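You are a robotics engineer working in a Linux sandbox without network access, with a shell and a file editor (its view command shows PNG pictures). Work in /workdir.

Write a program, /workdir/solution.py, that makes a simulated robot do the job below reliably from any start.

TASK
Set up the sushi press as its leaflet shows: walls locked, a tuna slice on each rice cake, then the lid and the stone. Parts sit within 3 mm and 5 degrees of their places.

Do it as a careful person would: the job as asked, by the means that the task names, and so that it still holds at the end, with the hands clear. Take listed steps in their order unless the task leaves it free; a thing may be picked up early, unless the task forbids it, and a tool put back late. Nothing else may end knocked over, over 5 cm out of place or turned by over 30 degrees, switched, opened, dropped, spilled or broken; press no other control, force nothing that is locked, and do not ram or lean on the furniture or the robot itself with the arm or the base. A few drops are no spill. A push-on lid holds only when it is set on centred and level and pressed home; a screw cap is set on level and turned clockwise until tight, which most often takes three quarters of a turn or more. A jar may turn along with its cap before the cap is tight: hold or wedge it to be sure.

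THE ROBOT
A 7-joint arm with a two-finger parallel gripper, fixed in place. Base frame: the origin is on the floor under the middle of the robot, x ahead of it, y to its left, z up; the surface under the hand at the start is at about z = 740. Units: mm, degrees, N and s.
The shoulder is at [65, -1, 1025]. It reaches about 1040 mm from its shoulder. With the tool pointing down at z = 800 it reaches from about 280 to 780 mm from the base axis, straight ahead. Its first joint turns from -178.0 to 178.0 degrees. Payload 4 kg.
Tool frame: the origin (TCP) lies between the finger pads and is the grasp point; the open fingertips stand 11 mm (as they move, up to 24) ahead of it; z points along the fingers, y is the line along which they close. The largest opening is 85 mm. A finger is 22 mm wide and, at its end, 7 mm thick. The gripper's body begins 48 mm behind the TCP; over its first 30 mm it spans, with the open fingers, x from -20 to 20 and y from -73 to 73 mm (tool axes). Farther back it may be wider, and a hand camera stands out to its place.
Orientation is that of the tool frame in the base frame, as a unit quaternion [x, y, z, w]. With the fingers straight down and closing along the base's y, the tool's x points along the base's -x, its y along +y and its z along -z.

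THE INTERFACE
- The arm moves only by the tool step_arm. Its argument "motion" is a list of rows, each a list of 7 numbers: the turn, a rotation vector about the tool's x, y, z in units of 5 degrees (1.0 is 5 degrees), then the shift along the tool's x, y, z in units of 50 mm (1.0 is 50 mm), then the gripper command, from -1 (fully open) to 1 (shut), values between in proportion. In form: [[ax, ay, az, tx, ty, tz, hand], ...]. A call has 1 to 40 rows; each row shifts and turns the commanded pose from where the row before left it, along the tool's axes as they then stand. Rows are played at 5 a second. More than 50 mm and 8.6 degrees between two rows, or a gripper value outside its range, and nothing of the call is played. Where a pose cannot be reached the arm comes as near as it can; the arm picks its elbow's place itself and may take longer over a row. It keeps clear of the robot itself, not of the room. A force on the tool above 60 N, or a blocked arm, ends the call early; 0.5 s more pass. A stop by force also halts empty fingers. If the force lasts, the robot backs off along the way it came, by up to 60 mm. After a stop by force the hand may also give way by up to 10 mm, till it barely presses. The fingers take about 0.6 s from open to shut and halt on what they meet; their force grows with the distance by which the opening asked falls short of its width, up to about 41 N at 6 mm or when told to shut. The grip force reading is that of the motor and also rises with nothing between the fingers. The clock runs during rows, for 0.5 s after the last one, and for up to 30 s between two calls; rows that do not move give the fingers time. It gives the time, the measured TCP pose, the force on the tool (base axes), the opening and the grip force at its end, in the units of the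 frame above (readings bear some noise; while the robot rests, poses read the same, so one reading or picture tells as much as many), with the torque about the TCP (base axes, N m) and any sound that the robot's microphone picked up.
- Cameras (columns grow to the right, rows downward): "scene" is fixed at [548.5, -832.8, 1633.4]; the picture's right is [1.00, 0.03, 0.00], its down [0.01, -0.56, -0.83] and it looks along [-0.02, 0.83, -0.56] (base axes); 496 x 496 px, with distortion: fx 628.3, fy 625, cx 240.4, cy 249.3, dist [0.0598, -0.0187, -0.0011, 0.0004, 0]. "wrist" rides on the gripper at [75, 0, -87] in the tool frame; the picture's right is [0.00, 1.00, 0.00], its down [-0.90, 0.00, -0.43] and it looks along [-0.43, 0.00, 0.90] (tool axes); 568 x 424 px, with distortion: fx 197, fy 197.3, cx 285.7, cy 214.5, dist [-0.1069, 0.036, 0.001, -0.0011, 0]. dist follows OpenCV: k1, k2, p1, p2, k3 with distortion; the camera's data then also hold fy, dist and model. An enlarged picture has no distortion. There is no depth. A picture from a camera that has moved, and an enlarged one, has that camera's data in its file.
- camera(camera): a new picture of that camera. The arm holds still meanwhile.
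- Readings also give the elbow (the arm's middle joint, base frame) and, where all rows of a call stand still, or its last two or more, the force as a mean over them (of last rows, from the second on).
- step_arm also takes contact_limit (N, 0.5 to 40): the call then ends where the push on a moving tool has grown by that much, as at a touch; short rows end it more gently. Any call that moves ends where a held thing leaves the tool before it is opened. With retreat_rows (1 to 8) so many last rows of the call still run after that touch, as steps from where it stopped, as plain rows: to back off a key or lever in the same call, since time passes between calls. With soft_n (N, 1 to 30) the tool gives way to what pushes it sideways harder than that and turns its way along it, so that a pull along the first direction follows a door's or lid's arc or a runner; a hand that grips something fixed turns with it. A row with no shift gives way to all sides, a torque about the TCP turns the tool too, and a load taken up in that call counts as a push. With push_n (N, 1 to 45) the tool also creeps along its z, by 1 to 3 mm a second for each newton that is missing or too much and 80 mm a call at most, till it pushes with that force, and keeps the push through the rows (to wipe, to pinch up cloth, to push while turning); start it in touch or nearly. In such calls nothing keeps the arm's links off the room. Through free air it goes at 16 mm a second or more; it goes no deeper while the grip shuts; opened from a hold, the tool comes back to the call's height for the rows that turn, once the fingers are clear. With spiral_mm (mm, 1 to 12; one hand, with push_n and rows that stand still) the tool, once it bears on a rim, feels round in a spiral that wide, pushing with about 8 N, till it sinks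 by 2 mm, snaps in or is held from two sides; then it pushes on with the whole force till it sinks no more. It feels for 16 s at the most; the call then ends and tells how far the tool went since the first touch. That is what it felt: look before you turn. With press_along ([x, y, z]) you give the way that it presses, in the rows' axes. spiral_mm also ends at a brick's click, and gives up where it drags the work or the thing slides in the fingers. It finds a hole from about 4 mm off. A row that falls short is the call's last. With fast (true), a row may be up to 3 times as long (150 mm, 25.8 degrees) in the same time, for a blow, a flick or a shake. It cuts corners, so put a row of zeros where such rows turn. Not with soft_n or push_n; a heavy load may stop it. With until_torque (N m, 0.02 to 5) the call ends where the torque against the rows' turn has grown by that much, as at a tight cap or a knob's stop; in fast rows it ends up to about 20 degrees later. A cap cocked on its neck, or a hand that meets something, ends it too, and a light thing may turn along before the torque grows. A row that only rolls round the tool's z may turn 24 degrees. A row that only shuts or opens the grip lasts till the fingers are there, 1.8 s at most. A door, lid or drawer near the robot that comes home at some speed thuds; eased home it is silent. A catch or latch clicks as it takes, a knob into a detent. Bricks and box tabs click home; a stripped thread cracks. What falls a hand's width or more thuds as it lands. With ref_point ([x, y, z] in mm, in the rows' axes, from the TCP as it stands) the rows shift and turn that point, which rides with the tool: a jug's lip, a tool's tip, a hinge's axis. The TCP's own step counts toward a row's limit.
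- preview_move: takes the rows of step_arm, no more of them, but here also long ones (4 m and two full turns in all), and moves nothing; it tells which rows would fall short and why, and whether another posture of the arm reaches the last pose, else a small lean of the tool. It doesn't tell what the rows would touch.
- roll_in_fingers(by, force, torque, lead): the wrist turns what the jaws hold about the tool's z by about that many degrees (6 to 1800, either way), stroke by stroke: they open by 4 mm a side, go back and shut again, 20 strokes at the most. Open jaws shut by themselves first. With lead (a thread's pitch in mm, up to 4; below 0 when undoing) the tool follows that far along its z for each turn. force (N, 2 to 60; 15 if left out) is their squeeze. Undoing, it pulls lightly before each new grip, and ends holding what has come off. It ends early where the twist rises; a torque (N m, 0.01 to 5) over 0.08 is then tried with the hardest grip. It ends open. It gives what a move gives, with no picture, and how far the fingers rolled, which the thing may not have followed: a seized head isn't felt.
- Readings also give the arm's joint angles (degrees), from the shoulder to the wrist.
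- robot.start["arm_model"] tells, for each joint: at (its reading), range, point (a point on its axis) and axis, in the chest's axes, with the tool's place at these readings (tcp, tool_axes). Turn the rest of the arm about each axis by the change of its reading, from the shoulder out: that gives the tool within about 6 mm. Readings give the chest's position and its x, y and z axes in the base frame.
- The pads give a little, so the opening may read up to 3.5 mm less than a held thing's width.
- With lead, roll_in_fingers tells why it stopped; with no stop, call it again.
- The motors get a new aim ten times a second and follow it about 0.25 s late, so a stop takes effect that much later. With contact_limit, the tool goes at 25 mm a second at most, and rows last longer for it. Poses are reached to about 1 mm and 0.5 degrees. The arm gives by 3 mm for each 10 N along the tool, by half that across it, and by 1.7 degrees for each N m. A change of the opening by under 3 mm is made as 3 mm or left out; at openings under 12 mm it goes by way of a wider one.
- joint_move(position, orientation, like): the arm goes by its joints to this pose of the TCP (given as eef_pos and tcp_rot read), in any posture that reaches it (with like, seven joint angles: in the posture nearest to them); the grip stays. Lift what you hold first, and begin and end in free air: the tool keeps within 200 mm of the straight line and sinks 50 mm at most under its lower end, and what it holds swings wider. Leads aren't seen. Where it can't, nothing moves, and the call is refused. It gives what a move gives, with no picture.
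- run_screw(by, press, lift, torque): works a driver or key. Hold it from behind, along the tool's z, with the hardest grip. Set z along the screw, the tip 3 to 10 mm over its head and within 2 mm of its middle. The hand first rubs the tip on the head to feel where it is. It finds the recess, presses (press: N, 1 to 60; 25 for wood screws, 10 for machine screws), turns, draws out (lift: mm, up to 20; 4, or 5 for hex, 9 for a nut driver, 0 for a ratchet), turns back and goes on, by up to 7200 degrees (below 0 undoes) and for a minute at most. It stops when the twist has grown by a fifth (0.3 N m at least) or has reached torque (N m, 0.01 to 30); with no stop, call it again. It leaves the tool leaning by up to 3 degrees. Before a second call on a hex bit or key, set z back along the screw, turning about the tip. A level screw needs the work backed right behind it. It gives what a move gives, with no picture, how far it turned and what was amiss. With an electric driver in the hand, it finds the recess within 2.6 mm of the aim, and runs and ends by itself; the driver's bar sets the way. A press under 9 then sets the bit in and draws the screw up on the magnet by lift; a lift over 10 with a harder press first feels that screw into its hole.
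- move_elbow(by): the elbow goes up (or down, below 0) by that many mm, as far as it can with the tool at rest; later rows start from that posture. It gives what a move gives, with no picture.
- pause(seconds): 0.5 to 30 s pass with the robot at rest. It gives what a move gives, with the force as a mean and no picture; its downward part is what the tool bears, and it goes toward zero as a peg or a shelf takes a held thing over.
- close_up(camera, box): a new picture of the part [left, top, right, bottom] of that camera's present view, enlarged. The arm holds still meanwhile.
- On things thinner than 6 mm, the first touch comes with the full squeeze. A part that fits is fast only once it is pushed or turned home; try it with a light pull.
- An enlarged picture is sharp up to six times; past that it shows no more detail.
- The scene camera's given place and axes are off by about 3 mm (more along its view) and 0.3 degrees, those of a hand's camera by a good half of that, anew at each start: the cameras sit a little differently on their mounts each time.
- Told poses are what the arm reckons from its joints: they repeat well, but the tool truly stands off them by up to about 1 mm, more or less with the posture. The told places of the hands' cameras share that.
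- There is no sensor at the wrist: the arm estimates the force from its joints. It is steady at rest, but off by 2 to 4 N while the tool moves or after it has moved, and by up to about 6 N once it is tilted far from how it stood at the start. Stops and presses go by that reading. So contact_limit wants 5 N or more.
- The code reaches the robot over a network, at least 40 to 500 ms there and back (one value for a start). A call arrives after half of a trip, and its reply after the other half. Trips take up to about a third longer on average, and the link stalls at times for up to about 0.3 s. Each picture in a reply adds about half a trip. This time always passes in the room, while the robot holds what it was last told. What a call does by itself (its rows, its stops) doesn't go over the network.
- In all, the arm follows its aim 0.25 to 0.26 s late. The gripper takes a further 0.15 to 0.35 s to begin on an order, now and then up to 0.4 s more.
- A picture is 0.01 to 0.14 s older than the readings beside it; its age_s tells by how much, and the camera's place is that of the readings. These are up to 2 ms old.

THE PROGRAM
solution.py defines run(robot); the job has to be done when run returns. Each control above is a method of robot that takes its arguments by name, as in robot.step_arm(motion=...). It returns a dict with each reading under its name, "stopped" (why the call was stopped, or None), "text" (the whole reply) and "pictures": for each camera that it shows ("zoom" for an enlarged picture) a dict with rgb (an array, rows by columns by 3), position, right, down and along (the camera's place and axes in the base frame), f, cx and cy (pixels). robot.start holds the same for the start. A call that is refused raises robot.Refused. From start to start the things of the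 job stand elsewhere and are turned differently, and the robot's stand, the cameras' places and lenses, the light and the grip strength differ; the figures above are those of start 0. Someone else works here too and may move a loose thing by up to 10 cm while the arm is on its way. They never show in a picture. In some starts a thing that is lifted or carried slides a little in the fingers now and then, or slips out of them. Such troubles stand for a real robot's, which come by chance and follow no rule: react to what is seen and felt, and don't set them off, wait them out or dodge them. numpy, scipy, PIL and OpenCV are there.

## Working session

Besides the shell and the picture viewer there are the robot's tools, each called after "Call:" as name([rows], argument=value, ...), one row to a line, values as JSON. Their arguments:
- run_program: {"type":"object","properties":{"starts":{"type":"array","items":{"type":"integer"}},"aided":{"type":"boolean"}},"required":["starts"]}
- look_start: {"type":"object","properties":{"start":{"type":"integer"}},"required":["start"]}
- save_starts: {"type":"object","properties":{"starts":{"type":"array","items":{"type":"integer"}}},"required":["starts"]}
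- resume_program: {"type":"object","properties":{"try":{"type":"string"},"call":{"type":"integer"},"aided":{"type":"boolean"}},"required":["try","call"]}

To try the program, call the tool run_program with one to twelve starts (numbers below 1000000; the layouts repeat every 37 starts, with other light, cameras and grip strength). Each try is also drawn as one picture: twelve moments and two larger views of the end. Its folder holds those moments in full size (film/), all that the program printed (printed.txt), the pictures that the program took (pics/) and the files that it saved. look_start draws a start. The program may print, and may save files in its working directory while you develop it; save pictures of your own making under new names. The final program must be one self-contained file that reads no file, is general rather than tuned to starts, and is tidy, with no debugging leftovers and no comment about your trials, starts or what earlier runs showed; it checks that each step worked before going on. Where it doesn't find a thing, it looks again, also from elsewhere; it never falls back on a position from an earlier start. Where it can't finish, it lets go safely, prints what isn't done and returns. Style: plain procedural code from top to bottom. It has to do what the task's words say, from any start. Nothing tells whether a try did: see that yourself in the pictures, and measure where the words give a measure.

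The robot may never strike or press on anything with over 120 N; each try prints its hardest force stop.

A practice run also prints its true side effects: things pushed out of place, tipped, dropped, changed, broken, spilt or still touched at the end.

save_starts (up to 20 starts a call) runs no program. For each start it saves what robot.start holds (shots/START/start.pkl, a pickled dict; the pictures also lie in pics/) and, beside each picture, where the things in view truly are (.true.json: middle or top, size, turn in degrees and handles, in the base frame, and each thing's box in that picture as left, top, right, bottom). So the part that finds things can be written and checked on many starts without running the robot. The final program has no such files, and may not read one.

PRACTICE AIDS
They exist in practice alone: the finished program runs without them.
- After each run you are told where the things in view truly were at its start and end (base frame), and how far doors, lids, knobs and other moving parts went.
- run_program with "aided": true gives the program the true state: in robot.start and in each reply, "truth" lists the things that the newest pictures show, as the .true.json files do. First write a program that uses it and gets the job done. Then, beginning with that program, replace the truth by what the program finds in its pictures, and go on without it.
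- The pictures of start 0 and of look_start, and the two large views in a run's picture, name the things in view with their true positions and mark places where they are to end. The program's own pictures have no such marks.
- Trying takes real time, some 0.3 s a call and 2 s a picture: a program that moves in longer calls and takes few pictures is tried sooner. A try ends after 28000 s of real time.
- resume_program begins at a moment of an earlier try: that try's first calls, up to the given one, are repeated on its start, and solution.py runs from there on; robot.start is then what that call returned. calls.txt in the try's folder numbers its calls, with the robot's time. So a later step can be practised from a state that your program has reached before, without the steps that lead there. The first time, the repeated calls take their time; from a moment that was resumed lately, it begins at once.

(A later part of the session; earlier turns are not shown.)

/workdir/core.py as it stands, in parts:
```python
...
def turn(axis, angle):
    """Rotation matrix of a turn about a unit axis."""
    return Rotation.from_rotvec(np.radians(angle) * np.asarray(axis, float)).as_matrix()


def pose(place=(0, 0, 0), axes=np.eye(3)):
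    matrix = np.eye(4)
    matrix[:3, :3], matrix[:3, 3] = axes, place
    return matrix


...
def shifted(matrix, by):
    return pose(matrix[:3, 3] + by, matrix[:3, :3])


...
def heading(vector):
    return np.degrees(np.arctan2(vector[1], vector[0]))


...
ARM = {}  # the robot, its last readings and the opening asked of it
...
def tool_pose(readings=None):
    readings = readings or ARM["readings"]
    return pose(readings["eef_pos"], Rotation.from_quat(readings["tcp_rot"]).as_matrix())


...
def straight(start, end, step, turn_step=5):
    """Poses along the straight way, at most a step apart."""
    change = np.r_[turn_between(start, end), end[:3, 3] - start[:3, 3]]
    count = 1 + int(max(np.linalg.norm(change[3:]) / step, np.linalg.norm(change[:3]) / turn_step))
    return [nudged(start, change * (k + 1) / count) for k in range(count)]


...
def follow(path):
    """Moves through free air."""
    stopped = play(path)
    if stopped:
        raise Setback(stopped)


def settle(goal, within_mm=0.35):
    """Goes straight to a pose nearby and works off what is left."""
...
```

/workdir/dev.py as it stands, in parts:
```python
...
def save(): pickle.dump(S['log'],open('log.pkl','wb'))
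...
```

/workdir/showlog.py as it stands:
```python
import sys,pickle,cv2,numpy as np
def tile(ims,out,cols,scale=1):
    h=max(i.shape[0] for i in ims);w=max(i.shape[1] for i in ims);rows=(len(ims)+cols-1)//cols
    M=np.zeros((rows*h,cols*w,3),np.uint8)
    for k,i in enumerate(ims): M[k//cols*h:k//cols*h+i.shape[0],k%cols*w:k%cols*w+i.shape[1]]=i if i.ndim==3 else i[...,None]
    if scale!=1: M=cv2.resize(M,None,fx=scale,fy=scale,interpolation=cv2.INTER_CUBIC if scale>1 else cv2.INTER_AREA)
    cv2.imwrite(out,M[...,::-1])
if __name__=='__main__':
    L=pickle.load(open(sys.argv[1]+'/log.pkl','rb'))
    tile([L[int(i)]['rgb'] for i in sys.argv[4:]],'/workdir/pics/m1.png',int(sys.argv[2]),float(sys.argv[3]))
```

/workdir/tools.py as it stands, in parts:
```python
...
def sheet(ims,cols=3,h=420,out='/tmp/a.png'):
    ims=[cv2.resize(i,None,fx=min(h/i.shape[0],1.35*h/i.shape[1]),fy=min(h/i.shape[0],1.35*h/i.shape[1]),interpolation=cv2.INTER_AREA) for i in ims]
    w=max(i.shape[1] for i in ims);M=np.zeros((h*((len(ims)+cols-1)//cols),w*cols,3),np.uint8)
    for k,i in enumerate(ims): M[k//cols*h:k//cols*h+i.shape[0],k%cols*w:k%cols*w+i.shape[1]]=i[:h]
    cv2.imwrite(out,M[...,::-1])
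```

```bash
cd /workdir && cat harness.py tools.py ed.py build.sh; ls runs
```

```text
"""dev harness: logs what core does; solution.py = 'from harness import run'"""
import sys,pickle,time,traceback,os; sys.path.insert(0,'/workdir')
import numpy as np,cv2
import core as C
from tools import draw,desc
np.set_printoptions(suppress=True,precision=2,linewidth=200)
LOG=[];N=[0]
def P(*a): print('[%6.1f]'%C.ARM['readings'].get('time',0),*a)
def wrap(name,after=None,before=None):
    f=getattr(C,name)
    def g(*a,**k):
        if before: before(*a,**k)
        t=time.process_time()
        r=f(*a,**k)
        if after: after(r,time.process_time()-t,*a,**k)
        return r
    setattr(C,name,g)
def state(): return dict(parts=[dict(p) for p in C.WORK['parts']],mount=C.MOUNT.copy(),tint=dict(C.TINT))
mv=C.make_view
def make_view(p,t=None,w=None):
    v=mv(p,t,w);v['n']=len(LOG)
    LOG.append(dict(picture={k:x for k,x in p.items()},tool=t,width=w,tag=TAG[0],**state()));VIEWS.append(v);return v
VIEWS=[];TAG=['']
C.make_view=make_view
def overlay(tag,k=1,parts=None):
    for v in VIEWS[-k:]:
        LOG[v['n']]['after']=state()
        cv2.imwrite('o%03d_%s.jpg'%(v['n'],tag),draw(v,parts or C.WORK['parts'])[...,::-1],[1,88])
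def rel(p):
    T=C.inverse(C.WORK['base']['pose'])@p['pose']
    return 'rel %s rot %s'%(T[:3,3],C.turn_between(np.eye(4),T) if abs(T[0,0])>.99 and T[0,0]>0 else np.r_[np.degrees(T[2,1]),np.degrees(-T[2,0]),C.heading(T[:,0])])
def sup(p,k=1): return C.support(p,VIEWS[-k:],C.WORK['parts'])
def listing(*a,**k):
    for p in C.WORK['parts']:
        if 'step' not in p: print('      ',p['kind'],desc(p['pose']),'s%.2f'%p.get('support',0))
    P('missing',C.missing())
def tag(n): return lambda *a,**k:TAG.__setitem__(0,n)
wrap('survey',listing,tag('survey'))
wrap('look_near',lambda r,t,c:(P('look_near',c,'cpu %.0f'%t),listing(),overlay('near',4)),tag('near'))
wrap('calibrate',lambda r,t,e:P('mount',C.MOUNT,'base',desc(C.WORK['base']['pose'])),tag('calib'))
wrap('inspect',lambda r,t,p:(P('inspect',p['kind'],r,desc(p['pose']),'s%.2f'%sup(p,2)),overlay('inspect',2)),tag('inspect'))
def plan_after(r,t,p,g,stops):
    if 'of' not in p:
        P('plan stops',stops,'cpu %.1f'%t,r and 'cost %.1f width %g open %g release %g lift %.1f grip %s from %s to %s'%(r['cost'],r['width'],r['opening'],r['release'],r['lift'],r['grip'][:3,3],C.to_polar(p['pose']@r['grip']).round(),C.to_polar(r['goal']@r['grip']).round()))
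wrap('plan',plan_after)
def closing(p,w):
    v=VIEWS[-1];P('  hover',desc(p['pose']),'s%.2f'%sup(p),'joints',np.round(C.ARM['readings']['joint angles']));overlay('hover')
wrap('close_on',None,closing)
wrap('pick',None,tag('hover'))
wrap('put',None,tag('put'))
wrap('set_opening',lambda r,t,w:P('  opening',w,'->',r))
wrap('feel_to',lambda r,t,g,f:P('  feel short %.2f'%r,'side',(g[:3,3]-C.tool_pose()[:3,3]),'F',C.ARM['readings']['wrist_force'],C.ARM['readings']['stopped'] or ''))
G=[None]
def grip_after(r,t,v):
    p=C.WORK['held'];d=C.inverse(p['grip'])@G[0]
    P('  in hand',r,'s%.2f'%sup(p),'slid(tool)',C.inverse(p['grip'])[:3,3]-C.inverse(G[0])[:3,3],C.turn_between(C.inverse(G[0]),C.inverse(p['grip'])),'w',C.ARM['readings']['gripper_width'],'f',C.ARM['readings']['finger_force'],'joints',np.round(C.ARM['readings']['joint angles']));overlay('put')
wrap('measure_grip',grip_after,lambda v:G.__setitem__(0,C.WORK['held']['grip']))
wrap('measure_press',lambda r,t,v:P('  press',r,desc(C.WORK['base']['pose']),'s%.2f'%sup(C.WORK['base'],len(v))))
wrap('sits_right',lambda r,t,p,s:(P('SITS',s,p['kind'],r,rel(p),'s%.2f'%sup(p)),overlay('sits')),tag('sits'))
wrap('play',lambda r,t,path,**k:r and not k and P('  STOP',r,C.tool_pose()[:3,3]))
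def run(robot):
    t=time.time()
    try: C.run(robot)
    except BaseException: traceback.print_exc(file=sys.stdout)
    P('end; real %.0f s cpu %.0f s, pictures %d'%(time.time()-t,time.process_time(),len(LOG)))
    pickle.dump(LOG,open('log.pkl','wb'));pickle.dump(C.WORK,open('work.pkl','wb'))
import pickle,json,sys,os,numpy as np,cv2
sys.path.insert(0,'/workdir')
import core as C
from core import *
from showlog import tile
np.set_printoptions(suppress=True,precision=2,linewidth=200)
KIND={'press base':'base','long press wall':'long wall','short press wall':'short wall','press lid':'lid','press stone':'stone','rice cake':'rice cake','tuna slice':'tuna slice'}
def truth(s):
    T={}
    for c in ('scene','wrist'):
        for t in json.load(open(f'/workdir/shots/{s%37}/pics/000_{c}.true.json'))['things']:
            if t['name'] in KIND: T[(t['name'],tuple(t['centre']))]=t
    return [dict(kind=KIND[t['name']],pose=pose(t['centre'],turn(EZ,t['yaw'])),tilt=t['tilt']) for t in T.values()]
def oldview(P): return make_view(P,pose(*P['tool']) if P['cam']=='wrist' else None,P['width'])
def draw(view,parts,up=1):
    im=np.clip(view['rgb'],0,255).astype(np.uint8)
    im=cv2.resize(im,None,fx=up,fy=up,interpolation=cv2.INTER_CUBIC)
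    for p in parts:
        pts,al,ol=edges_in(view,p,parts)[:3]
        for (u,v),o in zip((project(view,pts)[0]+.5)*up-.5,ol):
            cv2.circle(im,(int(u*16),int(v*16)),14,(0,255,0) if o>.5 else (255,0,255),-1,cv2.LINE_AA,4)
    return im
def desc(T):
    R=T[:3,:3];return '%s yaw %.2f tilt %.2f'%(T[:3,3],heading(R[:,0]),np.degrees(np.arccos(np.clip(R[2,2],-1,1))))
def edge_report(part,views,others,reach=2.5):
    E=SHAPES[part['kind']]['edges'];G={}
    for v in views:
        pts,al,ol,idx=edges_in(v,part,others)
        if len(pts)<4: continue
        gap,st,pull,loc=match_edges(v,pts,al,SHAPES[part['kind']]['colour'],reach)
        way=pull@camera_of(v)[:3,:3].T@part['pose'][:3,:3]
        for i,g,s,w,o in zip(idx,gap,st,way,ol):
            p,d,a,b=E[i];k=int(np.argmax(d))
            key=('xyz'[k],)+tuple(float(abs(p[j]) if j<2 else p[j]) for j in range(3) if j!=k)
            ax=[j for j in range(3) if j!=k]
            if s>0.03: G.setdefault(key,[]).append([w[j]*(np.sign(p[j]) if j<2 else 1) for j in ax]+[g,o>.5])
    for k,v in sorted(G.items()):
        v=np.array(v);out=''
        for nm,m in (('outl',v[:,3]>0),('crease',v[:,3]==0)):
            if m.sum()<8: continue
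            A=v[m,:2];b=v[m,2];x=np.zeros(2)
            for it in range(10):
                w=1/(1+((b-A@x)/(0.4 if it>3 else 1))**2)**2;x=np.linalg.solve((A.T*w)@A+np.eye(2)*.5,(A.T*w)@b)
            out+=' %s n=%d -> %s sd %.2f'%(nm,m.sum(),x+k[1:],np.median(abs(b-A@x)))
        if out: print('  ',k,out)
def loadviews(path): return [make_view(*x) for x in pickle.load(open(path,'rb'))]
def loadlog(run):
    import glob
    return pickle.load(open(glob.glob(f'/workdir/runs/{run}*/log.pkl')[0],'rb'))
def logview(e):
    C.MOUNT[:]=e['mount'];C.TINT.update(e['tint'])
    return make_view(e['picture'],e['tool'],e['width'])
def sheet(ims,cols=3,h=420,out='/tmp/a.png'):
    ims=[cv2.resize(i,None,fx=min(h/i.shape[0],1.35*h/i.shape[1]),fy=min(h/i.shape[0],1.35*h/i.shape[1]),interpolation=cv2.INTER_AREA) for i in ims]
    w=max(i.shape[1] for i in ims);M=np.zeros((h*((len(ims)+cols-1)//cols),w*cols,3),np.uint8)
    for k,i in enumerate(ims): M[k//cols*h:k//cols*h+i.shape[0],k%cols*w:k%cols*w+i.shape[1]]=i[:h]
    cv2.imwrite(out,M[...,::-1])
def sub(f,*pairs):
    s=open('/workdir/src/'+f).read()
    for a,b in pairs:
        assert s.count(a)==1,(f,a,s.count(a))
        s=s.replace(a,b)
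    open('/workdir/src/'+f,'w').write(s)
def cut(f,a,b,new=''):
    s=open('/workdir/src/'+f).read();i=s.index(a);j=s.index(b,i) if b else len(s)
    open('/workdir/src/'+f,'w').write(s[:i]+new+s[j:]);return s[i:j]
#!/bin/bash
cd /workdir; cat src/[a-z]_*.py > core.py
003_start0
004_start0
005_start0
006_start7
007_start1
008_start0
008_start11
008_start19
008_start2
008_start22
008_start23
008_start3
008_start31
008_start34
008_start7
008_start8
008_start9
009_start1
010_start1
010_start3
```

```bash
cd /workdir && sed -n '118,135p' runs/010_start1/calls.txt | cut -c1-220; grep -v '^       ' runs/010_start1/printed.txt | cut -c1-200 | head -90
```

```text
118 178.4 s step_arm
119 178.5 s close_up
120 180.2 s step_arm
121 180.4 s close_up
122 184.1 s step_arm
123 184.2 s close_up
124 185.2 s step_arm
125 187.8 s step_arm
126 189.3 s step_arm
127 190.5 s step_arm
128 195.6 s step_arm
129 195.7 s close_up
130 197.0 s step_arm
131 197.1 s close_up
132 198.2 s step_arm
133 199.1 s step_arm
134 199.9 s step_arm
135 200.9 s step_arm
[  25.9] missing []
[  60.7] mount [ 0.01  0.09  0.04  0.17 -0.09  2.75] base [475.96 391.15 752.01] yaw 131.63 tilt 0.06
[  69.4] inspect long wall True [261.08 547.51 773.16] yaw 133.08 tilt 0.01 s0.97
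[  69.4] plan stops 0 cpu 0.5 cost 2.7 width 12 open 30 release 24 lift 0.0 grip [-0.   0.  26.5] from [ 70. 583. 800.   0.   0.  63.] to [ 43. 539. 806.   0.  -0.  88.]
[  75.9]   feel short -0.85 side [ 0.1  -0.3   0.85] F [-0.9, -0.3, 1.3] 
[  75.9]   hover [261.19 547.7  773.15] yaw 133.03 tilt 0.01 s0.95 joints [ 78.  51.  16.  75. -15.  56.  74.]
[  77.5]   opening 0 -> (12.0, 36.3)
[  82.2]   in hand True s0.87 slid(tool) [-0.76  0.04  0.64] [ 0.02  0.12 -0.01] w 12.0 f 36.3 joints [ 53.  44.  17.  85. -14.  53. 100.]
[  82.2]   press True [476.09 390.84 752.08] yaw 131.60 tilt 0.00 s0.96
[  86.6]   feel short 3.52 side [-0.1  -0.72 -3.53] F [-0.9, -0.4, 0.7] stopped in row 3: the force on the tool changed by as much as was asked; the commanded pose now lies on the row's line, as far a
[  87.8]   opening 24 -> (24.1, 0.2)
[  89.3]   press True [476.17 390.89 752.09] yaw 131.52 tilt 0.01 s0.95
[  89.3] SITS 0 long wall True rel [ 0.94 31.64 28.03] rot [-0.06 -0.02  0.09] s0.95
[  94.6] inspect long wall True [293.83 578.02 772.86] yaw 133.07 tilt 0.01 s0.97
[  94.6] plan stops 0 cpu 0.0 cost 2.7 width 12 open 30 release 24 lift 0.0 grip [-0.   0.  26.5] from [ 68. 624. 799.   0.   0.  65.] to [ 43. 603. 807.   0.  -0.  88.]
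[ 102.0]   feel short 0.05 side [-0.6   0.23 -0.04] F [0.3, -0.9, 0.7] 
[ 102.0]   hover [293.79 577.73 772.86] yaw 133.02 tilt 0.01 s0.94 joints [ 75.  56.  15.  63. -14.  62.  74.]
[ 103.2]   opening 0 -> (12.0, 35.9)
[ 107.9]   in hand True s0.87 slid(tool) [-0.21 -0.25  0.39] [-0.1   0.01 -0.02] w 12.0 f 35.8 joints [ 50.  52.  14.  68. -13.  63.  97.]
[ 107.9]   press True [475.93 390.96 752.02] yaw 131.64 tilt 0.00 s0.98
[ 112.9]   feel short 3.74 side [ 0.02  0.05 -3.75] F [-0.9, -0.8, 5.7] 
[ 114.6]   opening 24 -> (24.1, 0.1)
[ 116.0]   press True [476.01 390.97 751.94] yaw 131.69 tilt 0.00 s0.91
[ 116.0] SITS 1 long wall True rel [  0.21 -31.88  27.87] rot [-0.08 -0.1   0.11] s0.96
[ 121.4] inspect short wall True [269.21 472.53 772.25] yaw 133.03 tilt 0.00 s0.93
[ 121.4] plan stops 0 cpu 0.4 cost 2.5 width 12 open 30 release 24 lift 0.0 grip [-0.   0.  26.5] from [ 66. 517. 799.   0.   0.  67.] to [ 51. 579. 806.  -0.   0. -10.]
[ 131.3]   feel short -0.97 side [ 0.38 -0.19  0.97] F [-0.4, 0.1, 0.4] 
[ 131.3]   hover [269.68 472.42 772.27] yaw 132.98 tilt 0.01 s0.95 joints [ 74.  44.  13.  91. -13.  46.  77.]
[ 132.6]   opening 0 -> (12.0, 35.6)
[ 138.5]   in hand True s0.92 slid(tool) [ 0.21 -0.18 -0.25] [-0.06 -0.09 -0.11] w 12.0 f 35.4 joints [ 69.  49.  37.  73. -29.  68.  11.]
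[ 138.5]   press True [475.97 391.63 752.1 ] yaw 131.64 tilt 0.00 s0.83
[ 145.2]   feel short 3.61 side [ 0.3   0.9  -3.62] F [-1.6, -1.0, 0.9] stopped in row 11: the force on the tool changed by as much as was asked; the commanded pose now lies on the row's line, as far 
[ 146.2]   opening 24 -> (23.5, 0.1)
[ 147.6]   press True [476.36 391.47 752.02] yaw 131.57 tilt 0.00 s0.85
[ 147.6] SITS 2 short wall True rel [81.06  1.3  28.34] rot [  0.19   0.01 -90.1 ] s0.94
[ 152.8] inspect short wall True [187.08 560.44 773.28] yaw 133.05 tilt 0.00 s0.95
[ 152.8] plan stops 0 cpu 0.0 cost 2.4 width 12 open 30 release 24 lift 0.0 grip [-0.   0.  26.5] from [ 77. 575. 800.   0.  -0.  56.] to [ 35. 575. 807.   0.  -0.   6.]
[ 159.6]   feel short 0.04 side [ 0.02 -0.22 -0.04] F [0.7, -1.3, 0.5] 
[ 159.6]   hover [187.12 560.18 773.26] yaw 132.95 tilt 0.01 s0.94 joints [80. 50.  6. 76. -6. 54. 60.]
[ 161.1]   opening 0 -> (12.0, 35.9)
[ 166.9]   in hand True s0.90 slid(tool) [ 0.38 -0.2   0.34] [-0.06  0.47 -0.13] w 12.0 f 36.1 joints [ 50.  47.  28.  73. -22.  66.  22.]
[ 166.9]   press True [476.42 391.72 752.11] yaw 131.61 tilt 0.00 s0.91
[ 173.8]   feel short 4.32 side [ 0.88  1.4  -4.32] F [-0.1, -1.1, 1.9] stopped in row 11: the force on the tool changed by as much as was asked; the commanded pose now lies on the row's line, as far 
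[ 175.0]   opening 24 -> (23.5, 0.0)
[ 176.5]   press True [476.69 391.61 752.07] yaw 131.57 tilt 0.00 s0.90
[ 176.5] SITS 3 short wall True rel [-81.01   1.45  28.31] rot [  0.08   0.02 -90.12] s0.94
[ 180.2] inspect rice cake True [560.39 148.95 754.52] yaw 24.48 tilt 4.57 s0.93
[ 180.2] plan stops 0 cpu 0.1 cost 6.1 width 47 open 65 release 59 lift 0.0 grip [ 0.    0.   24.18] from [ 16. 522. 779.   5.   1. -82.] to [ 43. 572. 798.   0.   0.  -2.]
[ 187.8]   feel short -0.37 side [-0.76  0.93  0.46] F [-1.0, -1.0, 1.9] 
[ 187.8]   hover [559.78 149.36 754.56] yaw 24.51 tilt 4.57 s0.93 joints [ 40.  54.  47.  90. -49.  60. -43.]
[ 189.3]   opening 41.5 -> (42.3, 3.1)
[ 195.6]   in hand True s0.85 slid(tool) [-2.82  0.    5.91] [ 0.   -8.09 -0.01] w 42.3 f 2.7 joints [ 58.  47.  28.  76. -23.  63.  15.]
[ 195.6]   press True [476.06 391.65 752.02] yaw 131.65 tilt 0.00 s0.88
[ 197.0]   in hand True s0.84 slid(tool) [-0.04  0.01  0.04] [ 0.01 -0.06 -0.01] w 42.3 f 3.0 joints [ 60.  42.  28.  86. -24.  50.  17.]
[ 197.0]   press True [476.66 391.9  752.01] yaw 131.26 tilt 0.00 s0.92
Trying again: stopped in row 6: the held thing left the tool; the commanded pose is now the measured one
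[ 207.3]   feel short 2.40 side [-1.24 -0.81 -2.41] F [-0.1, -0.5, 3.7] 
[ 208.6]   opening 56.3 -> (56.3, 0.0)
[ 218.3]   press True [477.01 392.96 752.02] yaw 131.43 tilt 0.00 s0.91
[ 218.3] look_near [375.31 245.68 753.58] cpu 2
[ 218.3] missing []
[ 223.1] inspect rice cake True [384.18 253.58 751.04] yaw 41.05 tilt 0.00 s0.95
[ 223.1] plan stops 0 cpu 0.0 cost 6.1 width 47 open 65 release 59 lift 0.0 grip [ 0.    0.   24.18] from [ 38. 412. 775.   0.  -0. -87.] to [ 43. 573. 798.  -0.  -0.  -2.]
[ 232.2]   feel short -0.18 side [-0.51 -0.04  0.18] F [0.4, -1.5, 0.2] 
[ 232.2]   hover [383.59 253.96 751.  ] yaw 41.12 tilt 0.00 s0.89 joints [ 66.  43.  42. 114. -45.  40. -45.]
[ 233.4]   opening 41.5 -> (42.3, 3.4)
[ 239.3]   in hand True s0.84 slid(tool) [-2.71  0.    6.58] [ 0.   -7.84 -0.  ] w 42.3 f 3.2 joints [ 56.  47.  24.  74. -19.  63.  12.]
[ 239.3]   press True [475.94 391.17 752.  ] yaw 131.41 tilt 0.00 s0.89
[ 240.7]   in hand True s0.88 slid(tool) [-0.16  0.   -0.33] [ 0.   -0.23 -0.  ] w 42.3 f 2.8 joints [ 57.  41.  24.  86. -20.  49.  14.]
[ 240.7]   press True [476.01 391.24 752.01] yaw 131.41 tilt 0.00 s0.95
[ 247.0]   feel short 6.02 side [-0.44 -0.58 -6.01] F [-0.7, -1.6, -1.1] stopped in row 9: the force on the tool changed by as much as was asked; the commanded pose now lies on the row's line, as far 
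[ 248.5]   in hand False s0.51 slid(tool) [ 6.22 -0.    1.74] [ 0.    8.48 -0.  ] w 42.3 f 2.7 joints [ 57.  41.  24.  86. -20.  49.  14.]
Trying again: the rice cake doesn't show in the fingers
[ 253.1]   feel short 0.68 side [-0.51 -0.38 -0.69] F [-0.3, -0.7, -0.9] 
[ 254.4]   opening 56.3 -> (56.0, 0.2)
[ 263.7]   press True [476.9  392.94 751.99] yaw 131.44 tilt 0.00 s0.95
[ 263.7] look_near [374.43 245.13 755.05] cpu 1
[ 263.7] missing []
[ 269.0] inspect rice cake True [387.19 256.43 750.7 ] yaw 131.51 tilt 0.00 s0.95
[ 269.0] plan stops 0 cpu 0.0 cost 5.9 width 47 open 65 release 59 lift 0.0 grip [ 0.    0.   24.18] from [ 38. 416. 775.   0.  -0.   3.] to [ 43. 573. 798.  -0.  -0.  -2.]
[ 273.6]   feel short 0.63 side [-0.34  0.11 -0.63] F [0.4, -0.3, 1.1] 
[ 273.6]   hover [386.96 256.02 750.69] yaw 131.51 tilt 0.00 s0.91 joints [ 51.  39.  19. 113. -22.  32.  24.]
[ 275.6]   opening 41.5 -> (44.8, 9.3)
[ 277.1]   STOP stopped in row 3: the held thing left the tool; the commanded pose is now the measured one [387.8 256.4 790.9]
Trying again: stopped in row 3: the held thing left the tool; the commanded pose is now the measured one
[ 278.4]   opening 55.7 -> (55.7, 0.0)
[ 287.8]   press True [476.88 392.79 751.95] yaw 131.46 tilt 0.01 s0.96
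[ 287.8] look_near [387.57 256.29 766.59] cpu 1
[ 287.8] missing []
[ 293.2] inspect rice cake True [385.94 257.7  750.48] yaw 131.64 tilt 0.00 s0.66
```

```bash
cd /workdir && cat > exp1.py <<'EOF'
import numpy as np
def run(robot):
    def op(w,n=1,tag=''):
        r=robot.step_arm(motion=[[0]*6+[1-w/42.5]]*n)
        print('%6.1f cmd %.1f n %d -> %.1f %.1f F %s %s'%(r['time'],w,n,r['gripper_width'],r['finger_force'],r['wrist_force'],tag));return r
    def mv(rows,w):
        r=robot.step_arm(motion=[list(x)+[1-w/42.5] for x in rows]);print('   mv',r['eef_pos'],r['gripper_width'],r['finger_force'],r['stopped']);return r
    def pic(): robot.close_up(camera='wrist',box=[200,130,370,260])
    pic()
    for k in range(3):
        op(41.5);op(41.5,2)
        if k==0: pic()
        op(65)
    for k in range(3):
        op(50);op(41.5);op(41.5,2);op(65)
    pic()
    mv([[0,0,0,0,0,-.4]]*2+[[0,0,1.5,0,0,0]]*12+[[0,0,0,0,0,.2]]*4,65)
    pic()
    for k in range(3):
        op(41.5);op(41.5,2)
        if k==0: pic()
        op(65)
    pic()
    for k in range(2):
        op(50);op(46);op(42.5);op(42.5,2);op(65)
    pic()
EOF
echo "from exp1 import run" > /tmp/sol && cp solution.py solution_harness.py && cat solution.py && cp exp1.py solution.py
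```

```text
import sys; sys.path.insert(0,'/workdir')
from harness import run
```

Call:
resume_program(try="010_start1", call=125)

```text
start 1: the program ran to its end; ended at 244 s after 48 calls; force stops 0; side effects: none; picture: runs/011_start1/film.png
truly, at the start (base frame, mm): press base middle [476.0, 390.0, 752.0], turned -48.0 degrees; long press wall middle [294.0, 577.0, 772.0], turned -47.0 degrees; short press wall middle [188.0, 559.0, 772.0], turned -47.0 degrees; long press wall middle [261.0, 546.0, 772.0], turned -47.0 degrees; short press wall middle [269.0, 472.0, 772.0], turned -47.0 degrees; rice cake middle [494.0, 118.0, 754.0], turned -66.0 degrees; tuna slice middle [527.0, 46.0, 749.0], turned -66.0 degrees; rice cake middle [560.0, 148.0, 754.0], turned -66.0 degrees; tuna slice middle [593.0, 75.0, 749.0], turned -66.0 degrees; rice cake middle [625.0, 178.0, 754.0], turned -66.0 degrees; tuna slice middle [658.0, 105.0, 749.0], turned -66.0 degrees; press lid middle [61.0, 507.0, 765.0], turned 125.0 degrees; press stone middle [254.0, 390.0, 770.0], turned -14.0 degrees; draining board middle [221.0, 509.0, 747.0], turned -47.0 degrees; grinder nut middle [13.0, 734.0, 893.0], turned -45.0 degrees; grinder head middle [13.0, 734.0, 865.0], turned -45.0 degrees
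truly, at the end (base frame, mm): press base middle [476.0, 390.0, 752.0], turned -49.0 degrees; long press wall middle [500.0, 411.0, 780.0], turned -49.0 degrees; short press wall middle [529.0, 329.0, 780.0], turned -139.0 degrees; long press wall middle [452.0, 369.0, 780.0], turned -49.0 degrees; short press wall middle [422.0, 451.0, 780.0], turned -139.0 degrees; rice cake middle [494.0, 118.0, 754.0], turned -66.0 degrees; tuna slice middle [527.0, 46.0, 749.0], turned -66.0 degrees; rice cake middle [560.0, 148.0, 754.0], turned -65.0 degrees; tuna slice middle [593.0, 75.0, 749.0], turned -66.0 degrees; rice cake middle [625.0, 178.0, 754.0], turned -66.0 degrees; tuna slice middle [658.0, 105.0, 749.0], turned -66.0 degrees; press lid middle [61.0, 507.0, 765.0], turned 125.0 degrees; press stone middle [254.0, 390.0, 770.0], turned -14.0 degrees; sushi plate middle [576.0, 112.0, 744.0], turned -66.0 degrees; press leaflet middle [874.0, 387.0, 873.0], turned -45.0 degrees
 189.5 cmd 41.5 n 1 -> 42.3 2.4 F [-0.8, -1.2, 2.9] 
 190.5 cmd 41.5 n 2 -> 42.3 3.1 F [-0.5, -1.2, 3.0] 
 191.9 cmd 65.0 n 1 -> 65.2 0.0 F [-0.9, -1.2, 1.5] 
 193.2 cmd 41.5 n 1 -> 42.3 2.9 F [-0.9, -1.3, 2.5] 
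 194.2 cmd 41.5 n 2 -> 42.3 3.4 F [-0.7, -1.3, 2.7] 
 195.5 cmd 65.0 n 1 -> 65.2 0.0 F [-0.7, -1.3, 1.2] 
 196.7 cmd 41.5 n 1 -> 42.3 3.0 F [0.1, -2.0, 2.3] 
 197.8 cmd 41.5 n 2 -> 42.3 3.2 F [0.4, -1.9, 2.4] 
 199.2 cmd 65.0 n 1 -> 65.2 0.1 F [0.0, -2.0, 1.0] 
 200.4 cmd 50.0 n 1 -> 50.1 0.0 F [0.1, -1.9, 1.1] 
 201.7 cmd 41.5 n 1 -> 41.2 9.7 F [-0.1, -1.5, 3.3] 
 202.5 cmd 41.5 n 2 -> 42.3 1.6 F [0.2, -0.8, 0.1] 
 203.8 cmd 65.0 n 1 -> 65.2 0.1 F [0.2, -0.9, 0.6] 
 205.0 cmd 50.0 n 1 -> 50.1 0.0 F [0.2, -0.8, 0.7] 
 206.1 cmd 41.5 n 1 -> 41.2 4.5 F [0.2, -0.8, 1.3] 
 207.1 cmd 41.5 n 2 -> 42.0 2.0 F [-0.4, -0.5, 0.0] 
 208.6 cmd 65.0 n 1 -> 64.7 0.0 F [-0.4, -0.6, 0.5] 
 209.8 cmd 50.0 n 1 -> 49.6 0.1 F [-0.3, -0.4, 0.4] 
 211.9 cmd 41.5 n 1 -> 43.7 6.2 F [-0.5, -0.5, 0.5] 
 212.9 cmd 41.5 n 2 -> 42.0 1.0 F [-0.6, -0.6, 0.7] 
 214.2 cmd 65.0 n 1 -> 65.2 0.2 F [-0.5, -0.5, 0.5] 
   mv [560.7, 146.4, 778.1] 65.2 0.2 None
 221.3 cmd 41.5 n 1 -> 42.8 1.2 F [-0.2, -0.4, 0.1] 
 222.9 cmd 41.5 n 2 -> 42.3 2.7 F [-0.1, -0.6, 0.4] 
 224.3 cmd 65.0 n 1 -> 65.2 0.0 F [-0.2, -0.4, 0.1] 
 225.6 cmd 41.5 n 1 -> 42.3 2.6 F [0.3, -1.0, 0.7] 
 226.6 cmd 41.5 n 2 -> 42.3 3.5 F [0.5, -0.9, 0.9] 
 227.8 cmd 65.0 n 1 -> 65.2 0.1 F [-0.1, -1.1, -0.4] 
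 229.1 cmd 41.5 n 1 -> 42.0 2.8 F [-0.3, -1.8, 0.5] 
 230.2 cmd 41.5 n 2 -> 42.3 3.3 F [-0.1, -1.9, 0.8] 
 231.4 cmd 65.0 n 1 -> 65.2 0.0 F [0.5, -1.0, -0.3] 
 232.8 cmd 50.0 n 1 -> 50.1 0.0 F [0.5, -1.0, -0.3] 
 234.2 cmd 46.0 n 1 -> 46.5 0.7 F [0.5, -0.9, -0.2] 
 235.2 cmd 42.5 n 1 -> 43.1 2.1 F [0.6, -1.3, 0.7] 
 236.2 cmd 42.5 n 2 -> 43.1 2.3 F [0.8, -1.4, 0.8] 
 237.5 cmd 65.0 n 1 -> 64.7 0.0 F [0.5, -1.0, -0.3] 
 238.9 cmd 50.0 n 1 -> 50.1 0.1 F [0.6, -1.1, -0.3] 
 240.3 cmd 46.0 n 1 -> 45.9 0.8 F [0.5, -1.0, -0.2] 
 241.5 cmd 42.5 n 1 -> 42.8 1.9 F [0.7, -1.1, 0.7] 
 242.6 cmd 42.5 n 2 -> 42.8 2.4 F [0.9, -1.2, 0.9] 
 243.8 cmd 65.0 n 1 -> 65.5 0.0 F [0.8, -1.0, -0.3]
```

```bash
cd /workdir && ls runs/011_start1 runs/011_start1/pics && python3 -c "
import cv2,glob,numpy as np
from tools import sheet
fs=sorted(glob.glob('runs/011_start1/pics/*zoom*.png'))[-7:]
print(fs)
sheet([cv2.imread(f)[...,::-1] for f in fs],3,400)"
```

```text
runs/011_start1:
calls.txt
film
film.png
pics
printed.txt
solution.py

runs/011_start1/pics:
151_zoom.json
151_zoom.png
154_zoom.json
154_zoom.png
176_zoom.json
176_zoom.png
178_zoom.json
178_zoom.png
182_zoom.json
182_zoom.png
190_zoom.json
190_zoom.png
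202_zoom.json
202_zoom.png
['runs/011_start1/pics/151_zoom.png', 'runs/011_start1/pics/154_zoom.png', 'runs/011_start1/pics/176_zoom.png', 'runs/011_start1/pics/178_zoom.png', 'runs/011_start1/pics/182_zoom.png', 'runs/011_start1/pics/190_zoom.png', 'runs/011_start1/pics/202_zoom.png']
```

View /tmp/a.png

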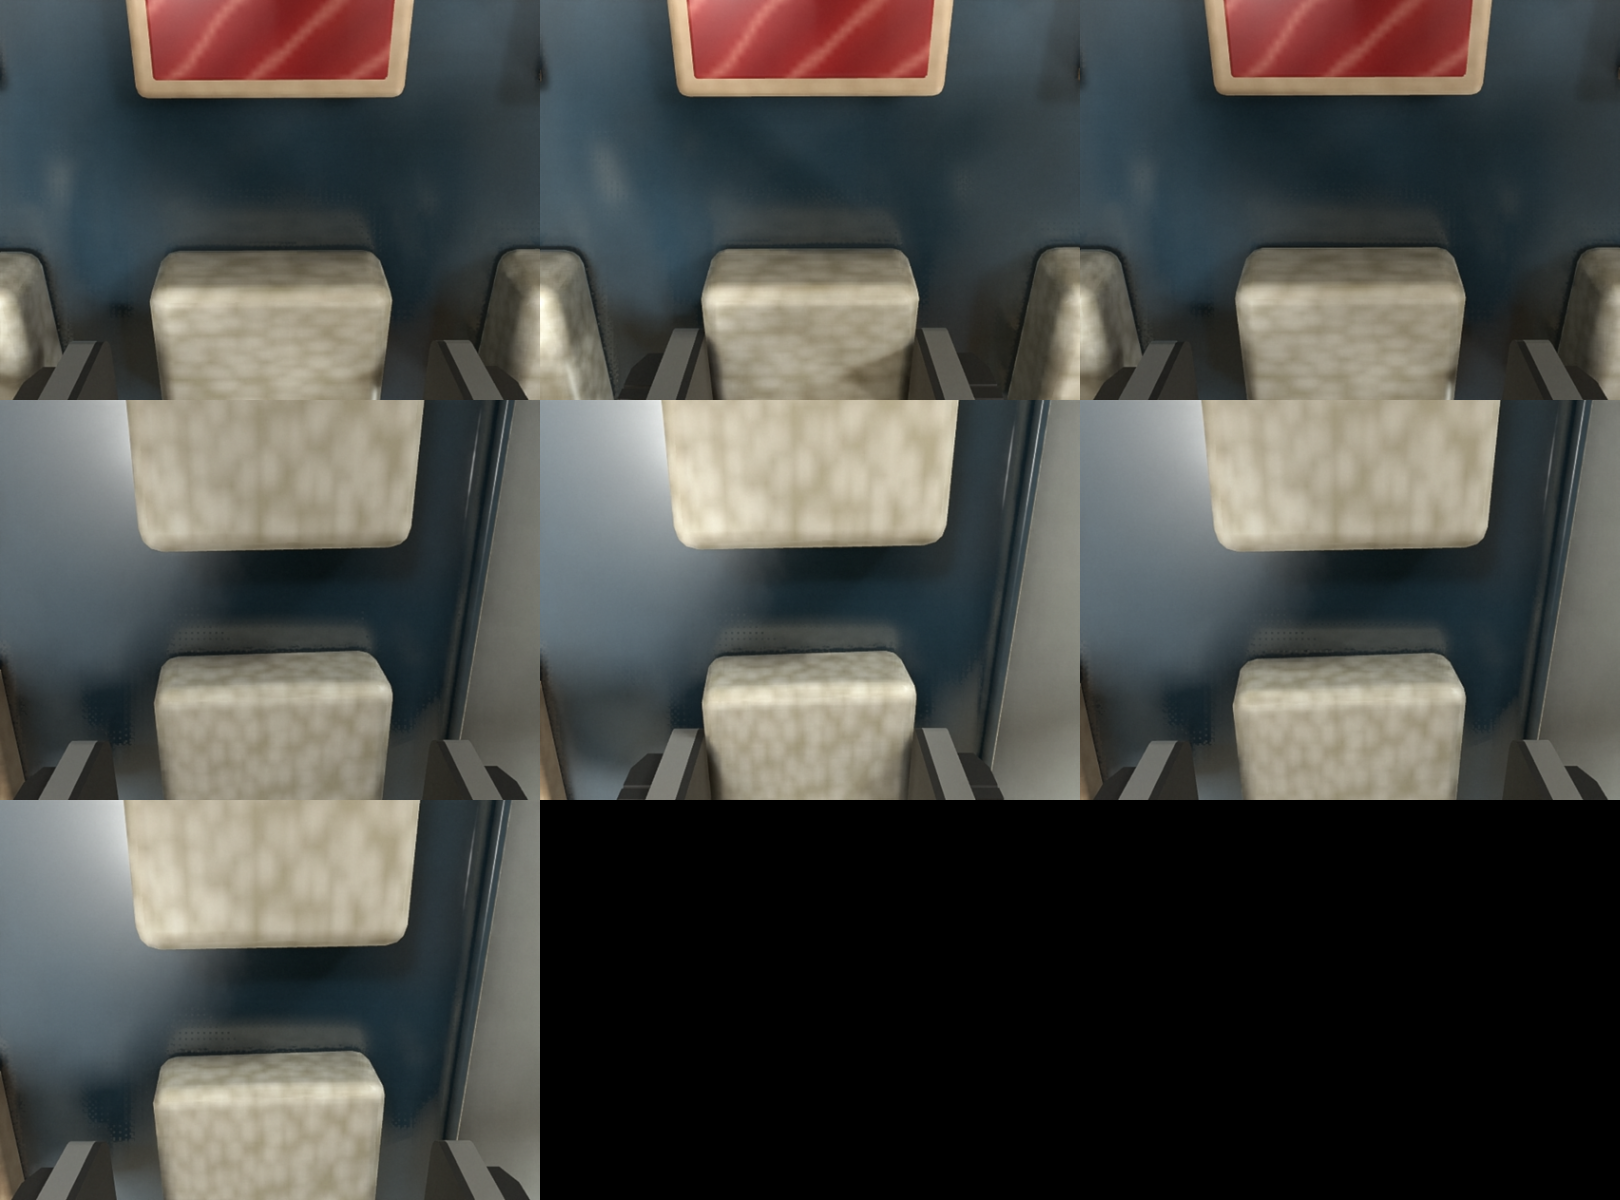

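```bash
cd /workdir && cat > exp1.py <<'EOF'
import sys; sys.path.insert(0,'/workdir')
import numpy as np, cv2
import core as C
def run(robot):
    C.ARM.update(robot=robot,readings=robot.start,opening=65)
    def op(w,n=1,tag=''):
        r=robot.step_arm(motion=[[0]*6+[1-w/42.5]]*n);C.ARM['readings']=r;C.ARM['opening']=w
        print('%6.1f cmd %.1f n %d -> %.1f %.1f %s'%(r['time'],w,n,r['gripper_width'],r['finger_force'],tag));return r
    def pic(tag):
        p=robot.close_up(camera='wrist',box=[220,150,350,250])['pictures']['zoom']
        g=cv2.GaussianBlur(p['rgb'].astype(np.float32),(0,0),1.5)
        cv2.imwrite('x_%s.png'%tag,p['rgb'][...,::-1]); np.save('x_%s.npy'%tag,g.astype(np.float16))
    def go(xy,z):
        T=C.pose([*xy,z],C.turn(C.EZ,YAW)@C.DOWN)
        C.follow(C.straight(C.tool_pose(),C.shifted(C.tool_pose(),40*C.EZ),15));C.settle(C.shifted(T,40*C.EZ));C.settle(T)
    YAW=C.heading(C.tool_pose()[:3,0])
    def trial(tag,seq):
        for w in seq: op(w)
        op(seq[-1],5);op(65);pic(tag+'_0');robot.pause(seconds=8);pic(tag+'_1')
    go((560.0,148.6),778.5);pic('a00')
    trial('a1',[47.4,44.2]);trial('a2',[48.4,45.2,42]);trial('a3',[44.2]);trial('a4',[41.5]);trial('a5',[50,41.5])
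    go((592.7,75.6),769);pic('b00')
    trial('b1',[47.6,44.4]);trial('b2',[46.7,43.5]);trial('b3',[44]);trial('b4',[52,44]);trial('b5',[48.4,45.2,42])
EOF
cp exp1.py solution.py
```

```text
(no output)
```

Call:
resume_program(try="010_start1", call=125)

```text
start 1: the program ran to its end; ended at 346 s after 87 calls; force stops 0; side effects: none; picture: runs/012_start1/film.png
truly, at the start (base frame, mm): press base middle [476.0, 390.0, 752.0], turned -48.0 degrees; long press wall middle [294.0, 577.0, 772.0], turned -47.0 degrees; short press wall middle [188.0, 559.0, 772.0], turned -47.0 degrees; long press wall middle [261.0, 546.0, 772.0], turned -47.0 degrees; short press wall middle [269.0, 472.0, 772.0], turned -47.0 degrees; rice cake middle [494.0, 118.0, 754.0], turned -66.0 degrees; tuna slice middle [527.0, 46.0, 749.0], turned -66.0 degrees; rice cake middle [560.0, 148.0, 754.0], turned -66.0 degrees; tuna slice middle [593.0, 75.0, 749.0], turned -66.0 degrees; rice cake middle [625.0, 178.0, 754.0], turned -66.0 degrees; tuna slice middle [658.0, 105.0, 749.0], turned -66.0 degrees; press lid middle [61.0, 507.0, 765.0], turned 125.0 degrees; press stone middle [254.0, 390.0, 770.0], turned -14.0 degrees; draining board middle [221.0, 509.0, 747.0], turned -47.0 degrees; grinder nut middle [13.0, 734.0, 893.0], turned -45.0 degrees; grinder head middle [13.0, 734.0, 865.0], turned -45.0 degrees
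truly, at the end (base frame, mm): press base middle [476.0, 390.0, 752.0], turned -49.0 degrees; long press wall middle [500.0, 411.0, 780.0], turned -49.0 degrees; short press wall middle [529.0, 329.0, 780.0], turned -139.0 degrees; long press wall middle [452.0, 369.0, 780.0], turned -49.0 degrees; short press wall middle [422.0, 451.0, 780.0], turned -139.0 degrees; rice cake middle [494.0, 118.0, 754.0], turned -66.0 degrees; tuna slice middle [527.0, 46.0, 749.0], turned -66.0 degrees; rice cake middle [560.0, 148.0, 754.0], turned -66.0 degrees; tuna slice middle [592.0, 75.0, 749.0], turned -66.0 degrees; rice cake middle [625.0, 178.0, 754.0], turned -66.0 degrees; tuna slice middle [658.0, 105.0, 749.0], turned -66.0 degrees; press lid middle [61.0, 507.0, 765.0], turned 125.0 degrees; press stone middle [254.0, 390.0, 770.0], turned -14.0 degrees; sushi plate middle [576.0, 112.0, 744.0], turned -66.0 degrees; press leaflet middle [874.0, 387.0, 873.0], turned -45.0 degrees
 196.3 cmd 47.4 n 1 -> 47.3 0.1 
 197.6 cmd 44.2 n 1 -> 44.8 1.6 
 199.3 cmd 44.2 n 5 -> 44.8 1.2 
 200.5 cmd 65.0 n 1 -> 65.5 0.1 
 210.8 cmd 48.4 n 1 -> 48.4 0.1 
 212.1 cmd 45.2 n 1 -> 43.7 2.1 
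 213.9 cmd 42.0 n 1 -> 43.1 2.2 
 215.5 cmd 42.0 n 5 -> 42.8 1.4 
 216.8 cmd 65.0 n 1 -> 64.7 0.1 
 227.0 cmd 44.2 n 1 -> 45.1 0.9 
 228.7 cmd 44.2 n 5 -> 45.1 1.2 
 229.9 cmd 65.0 n 1 -> 65.2 0.0 
 240.6 cmd 41.5 n 1 -> 36.1 14.4 
 241.2 cmd 41.5 n 5 -> 42.0 2.3 
 242.5 cmd 65.0 n 1 -> 64.7 0.1 
 252.8 cmd 50.0 n 1 -> 50.1 0.1 
 254.0 cmd 41.5 n 1 -> 40.3 3.3 
 255.7 cmd 41.5 n 5 -> 40.3 2.7 
 256.9 cmd 65.0 n 1 -> 65.2 0.2 
 276.8 cmd 47.6 n 1 -> 47.3 0.0 
 278.1 cmd 44.4 n 1 -> 45.1 1.9 
 279.8 cmd 44.4 n 5 -> 45.1 2.6 
 281.0 cmd 65.0 n 1 -> 64.7 0.0 
 291.3 cmd 46.7 n 1 -> 46.8 0.2 
 292.6 cmd 43.5 n 1 -> 42.0 27.9 
 293.4 cmd 43.5 n 5 -> 53.2 0.0 
 294.6 cmd 65.0 n 1 -> 65.2 0.1 
 304.9 cmd 44.0 n 1 -> 44.5 0.6 
 306.6 cmd 44.0 n 5 -> 44.5 0.6 
 307.8 cmd 65.0 n 1 -> 65.2 0.1 
 318.1 cmd 52.0 n 1 -> 52.4 0.0 
 319.1 cmd 44.0 n 1 -> 44.8 0.7 
 320.8 cmd 44.0 n 5 -> 44.8 1.3 
 322.0 cmd 65.0 n 1 -> 65.5 0.0 
 332.3 cmd 48.4 n 1 -> 48.4 0.1 
 333.7 cmd 45.2 n 1 -> 45.6 0.1 
 335.0 cmd 42.0 n 1 -> 43.1 1.9 
 335.6 cmd 42.0 n 5 -> 42.0 0.3 
 336.6 cmd 65.0 n 1 -> 65.2 0.1
```

```bash
cd /workdir && for r in 003_start0 004_start0 005_start0 006_start7 007_start1; do echo == $r; grep -iE 'cmd|open|grip|width' runs/$r/printed.txt | cut -c1-170 | head -40; done
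```

```text
== 003_start0
== 004_start0
== 005_start0
gripper_width: 85.1
grip 85 85.1 0.1 18.4
grip 70 70.4 0.0 20.1
grip 55 55.3 0.0 21.9
grip 47 47.2 0.1 23.6
grip 30 30.4 0.1 25.4
grip 12 12.4 0.1 27.1
grip 0 0.0 30.0 28.9
== 006_start7
== 007_start1
grip 55 55.2 0.0 [-0.8, 1.5, 0.8] 12.4
grip 47 47.3 0.1 [-0.5, -0.5, -0.2] 14.7
grip 52 52.4 0.1 [0.2, 0.5, 0.7] 19.0
grip 46.7 46.8 0.8 [0.1, 0.5, 0.8] 20.2
grip 52 52.4 0.2 [-0.2, -0.4, 0.7] 26.1
grip 46.4 46.8 0.4 [-0.4, -0.3, 0.6] 27.5
grip 52 51.5 0.1 [0.3, -0.9, 0.9] 31.8
grip 46 46.5 1.2 [0.4, -0.9, 1.0] 33.0
grip 52 52.1 0.1 [-0.8, -0.5, 1.0] 37.2
grip 45.5 44.0 1.6 [-0.9, -0.6, 1.4] 38.7
grip 52 52.1 0.0 [-1.3, 0.6, 1.0] 42.9
grip 45 45.6 1.4 [-1.5, 0.8, 1.2] 44.0
grip 52 52.4 0.2 [-0.2, 0.4, 1.2] 48.2
grip 44 44.8 1.3 [-0.2, 0.5, 1.7] 49.4
grip 52 52.9 0.0 [0.4, -0.9, 0.2] 53.7
grip 55 55.7 0.0 [0.6, -1.6, -0.5] 57.7
grip 42 42.8 2.2 [0.3, 0.0, 2.2] 60.0
grip 52 52.4 0.0 [0.6, 0.0, 0.5] 64.2
grip 38 40.3 5.0 [0.4, 0.4, 2.5] 65.5
grip 52 52.1 0.1 [0.3, -0.7, 0.9] 69.7
grip 0 23.5 35.6 [-0.8, 0.5, 3.1] 71.5
grip 52 52.4 0.0 [0.0, 0.9, 0.8] 75.9
grip 55 55.2 0.1 [0.8, 0.0, 1.1] 80.2
grip 46 46.5 0.0 [-1.2, 0.2, 0.9] 82.4
grip 52 52.4 0.0 [0.3, -0.5, 2.1] 86.5
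grip 45.7 46.5 0.0 [0.3, -0.5, 2.1] 87.8
grip 52 52.4 0.2 [0.0, -1.5, -0.2] 92.0
grip 45.4 45.6 1.4 [-0.1, -1.5, 0.0] 93.2
grip 52 52.9 0.0 [-0.7, -0.3, 1.3] 97.4
grip 45 45.1 1.2 [-0.8, -0.3, 1.6] 98.5
grip 52 52.1 0.1 [-0.4, 0.1, 0.3] 102.7
grip 44.5 44.5 4.7 [-0.5, 0.0, 0.8] 104.0
grip 52 52.1 0.0 [-0.1, -0.8, 1.8] 108.2
grip 44 44.8 2.3 [-0.1, -0.9, 2.0] 109.2
grip 52 52.1 0.2 [0.0, -0.4, 0.9] 113.5
grip 43 44.5 4.2 [0.0, -0.4, 1.2] 114.5
grip 52 52.1 0.0 [-0.7, 0.0, 0.8] 118.8
grip 55 55.2 0.1 [-1.2, -1.2, 0.0] 122.8
grip 41 44.0 7.9 [-0.4, -0.5, 1.7] 125.1
grip 52 52.1 0.1 [-0.5, -0.9, 0.4] 130.1
```

```bash
cd /workdir && cat > exp1.py <<'EOF'
import sys; sys.path.insert(0,'/workdir')
import numpy as np, cv2
import core as C
def run(robot):
    C.ARM.update(robot=robot,readings=robot.start,opening=65)
    out=open('log.txt','w')
    def op(w,n=1):
        t=C.ARM['readings']['time']
        r=robot.step_arm(motion=[[0]*6+[1-w/42.5]]*n);C.ARM['readings']=r;C.ARM['opening']=w
        return '%.1f/%.1f(%.1f%s)'%(r['gripper_width'],r['finger_force'],r['time']-t,'S' if r['stopped'] else '')
    def go(xy,z):
        op(65)
        T=C.pose([*xy,z],C.turn(C.EZ,YAW)@C.DOWN)
        C.follow(C.straight(C.tool_pose(),C.shifted(C.tool_pose(),40*C.EZ),15));C.settle(C.shifted(T,40*C.EZ));C.settle(T)
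    YAW=C.heading(C.tool_pose()[:3,0])
    for xy,z,a,b in [((560.0,148.6),778.5,65,44.3),((494.3,118.8),778.5,53,44.3),((625.5,178.4),778.5,48,44.5),
                     ((592.7,75.6),769,58,44.7),((527.2,46.2),769,50,44.7),((658.3,105.4),769,65,44.3)]:
        go(xy,z);print('==',xy,a,b,file=out)
        for k in range(22): print(op(a),op(b),op(b,2),file=out)
    op(65);out.close()
EOF
cp exp1.py solution.py
```

```text
(no output)
```

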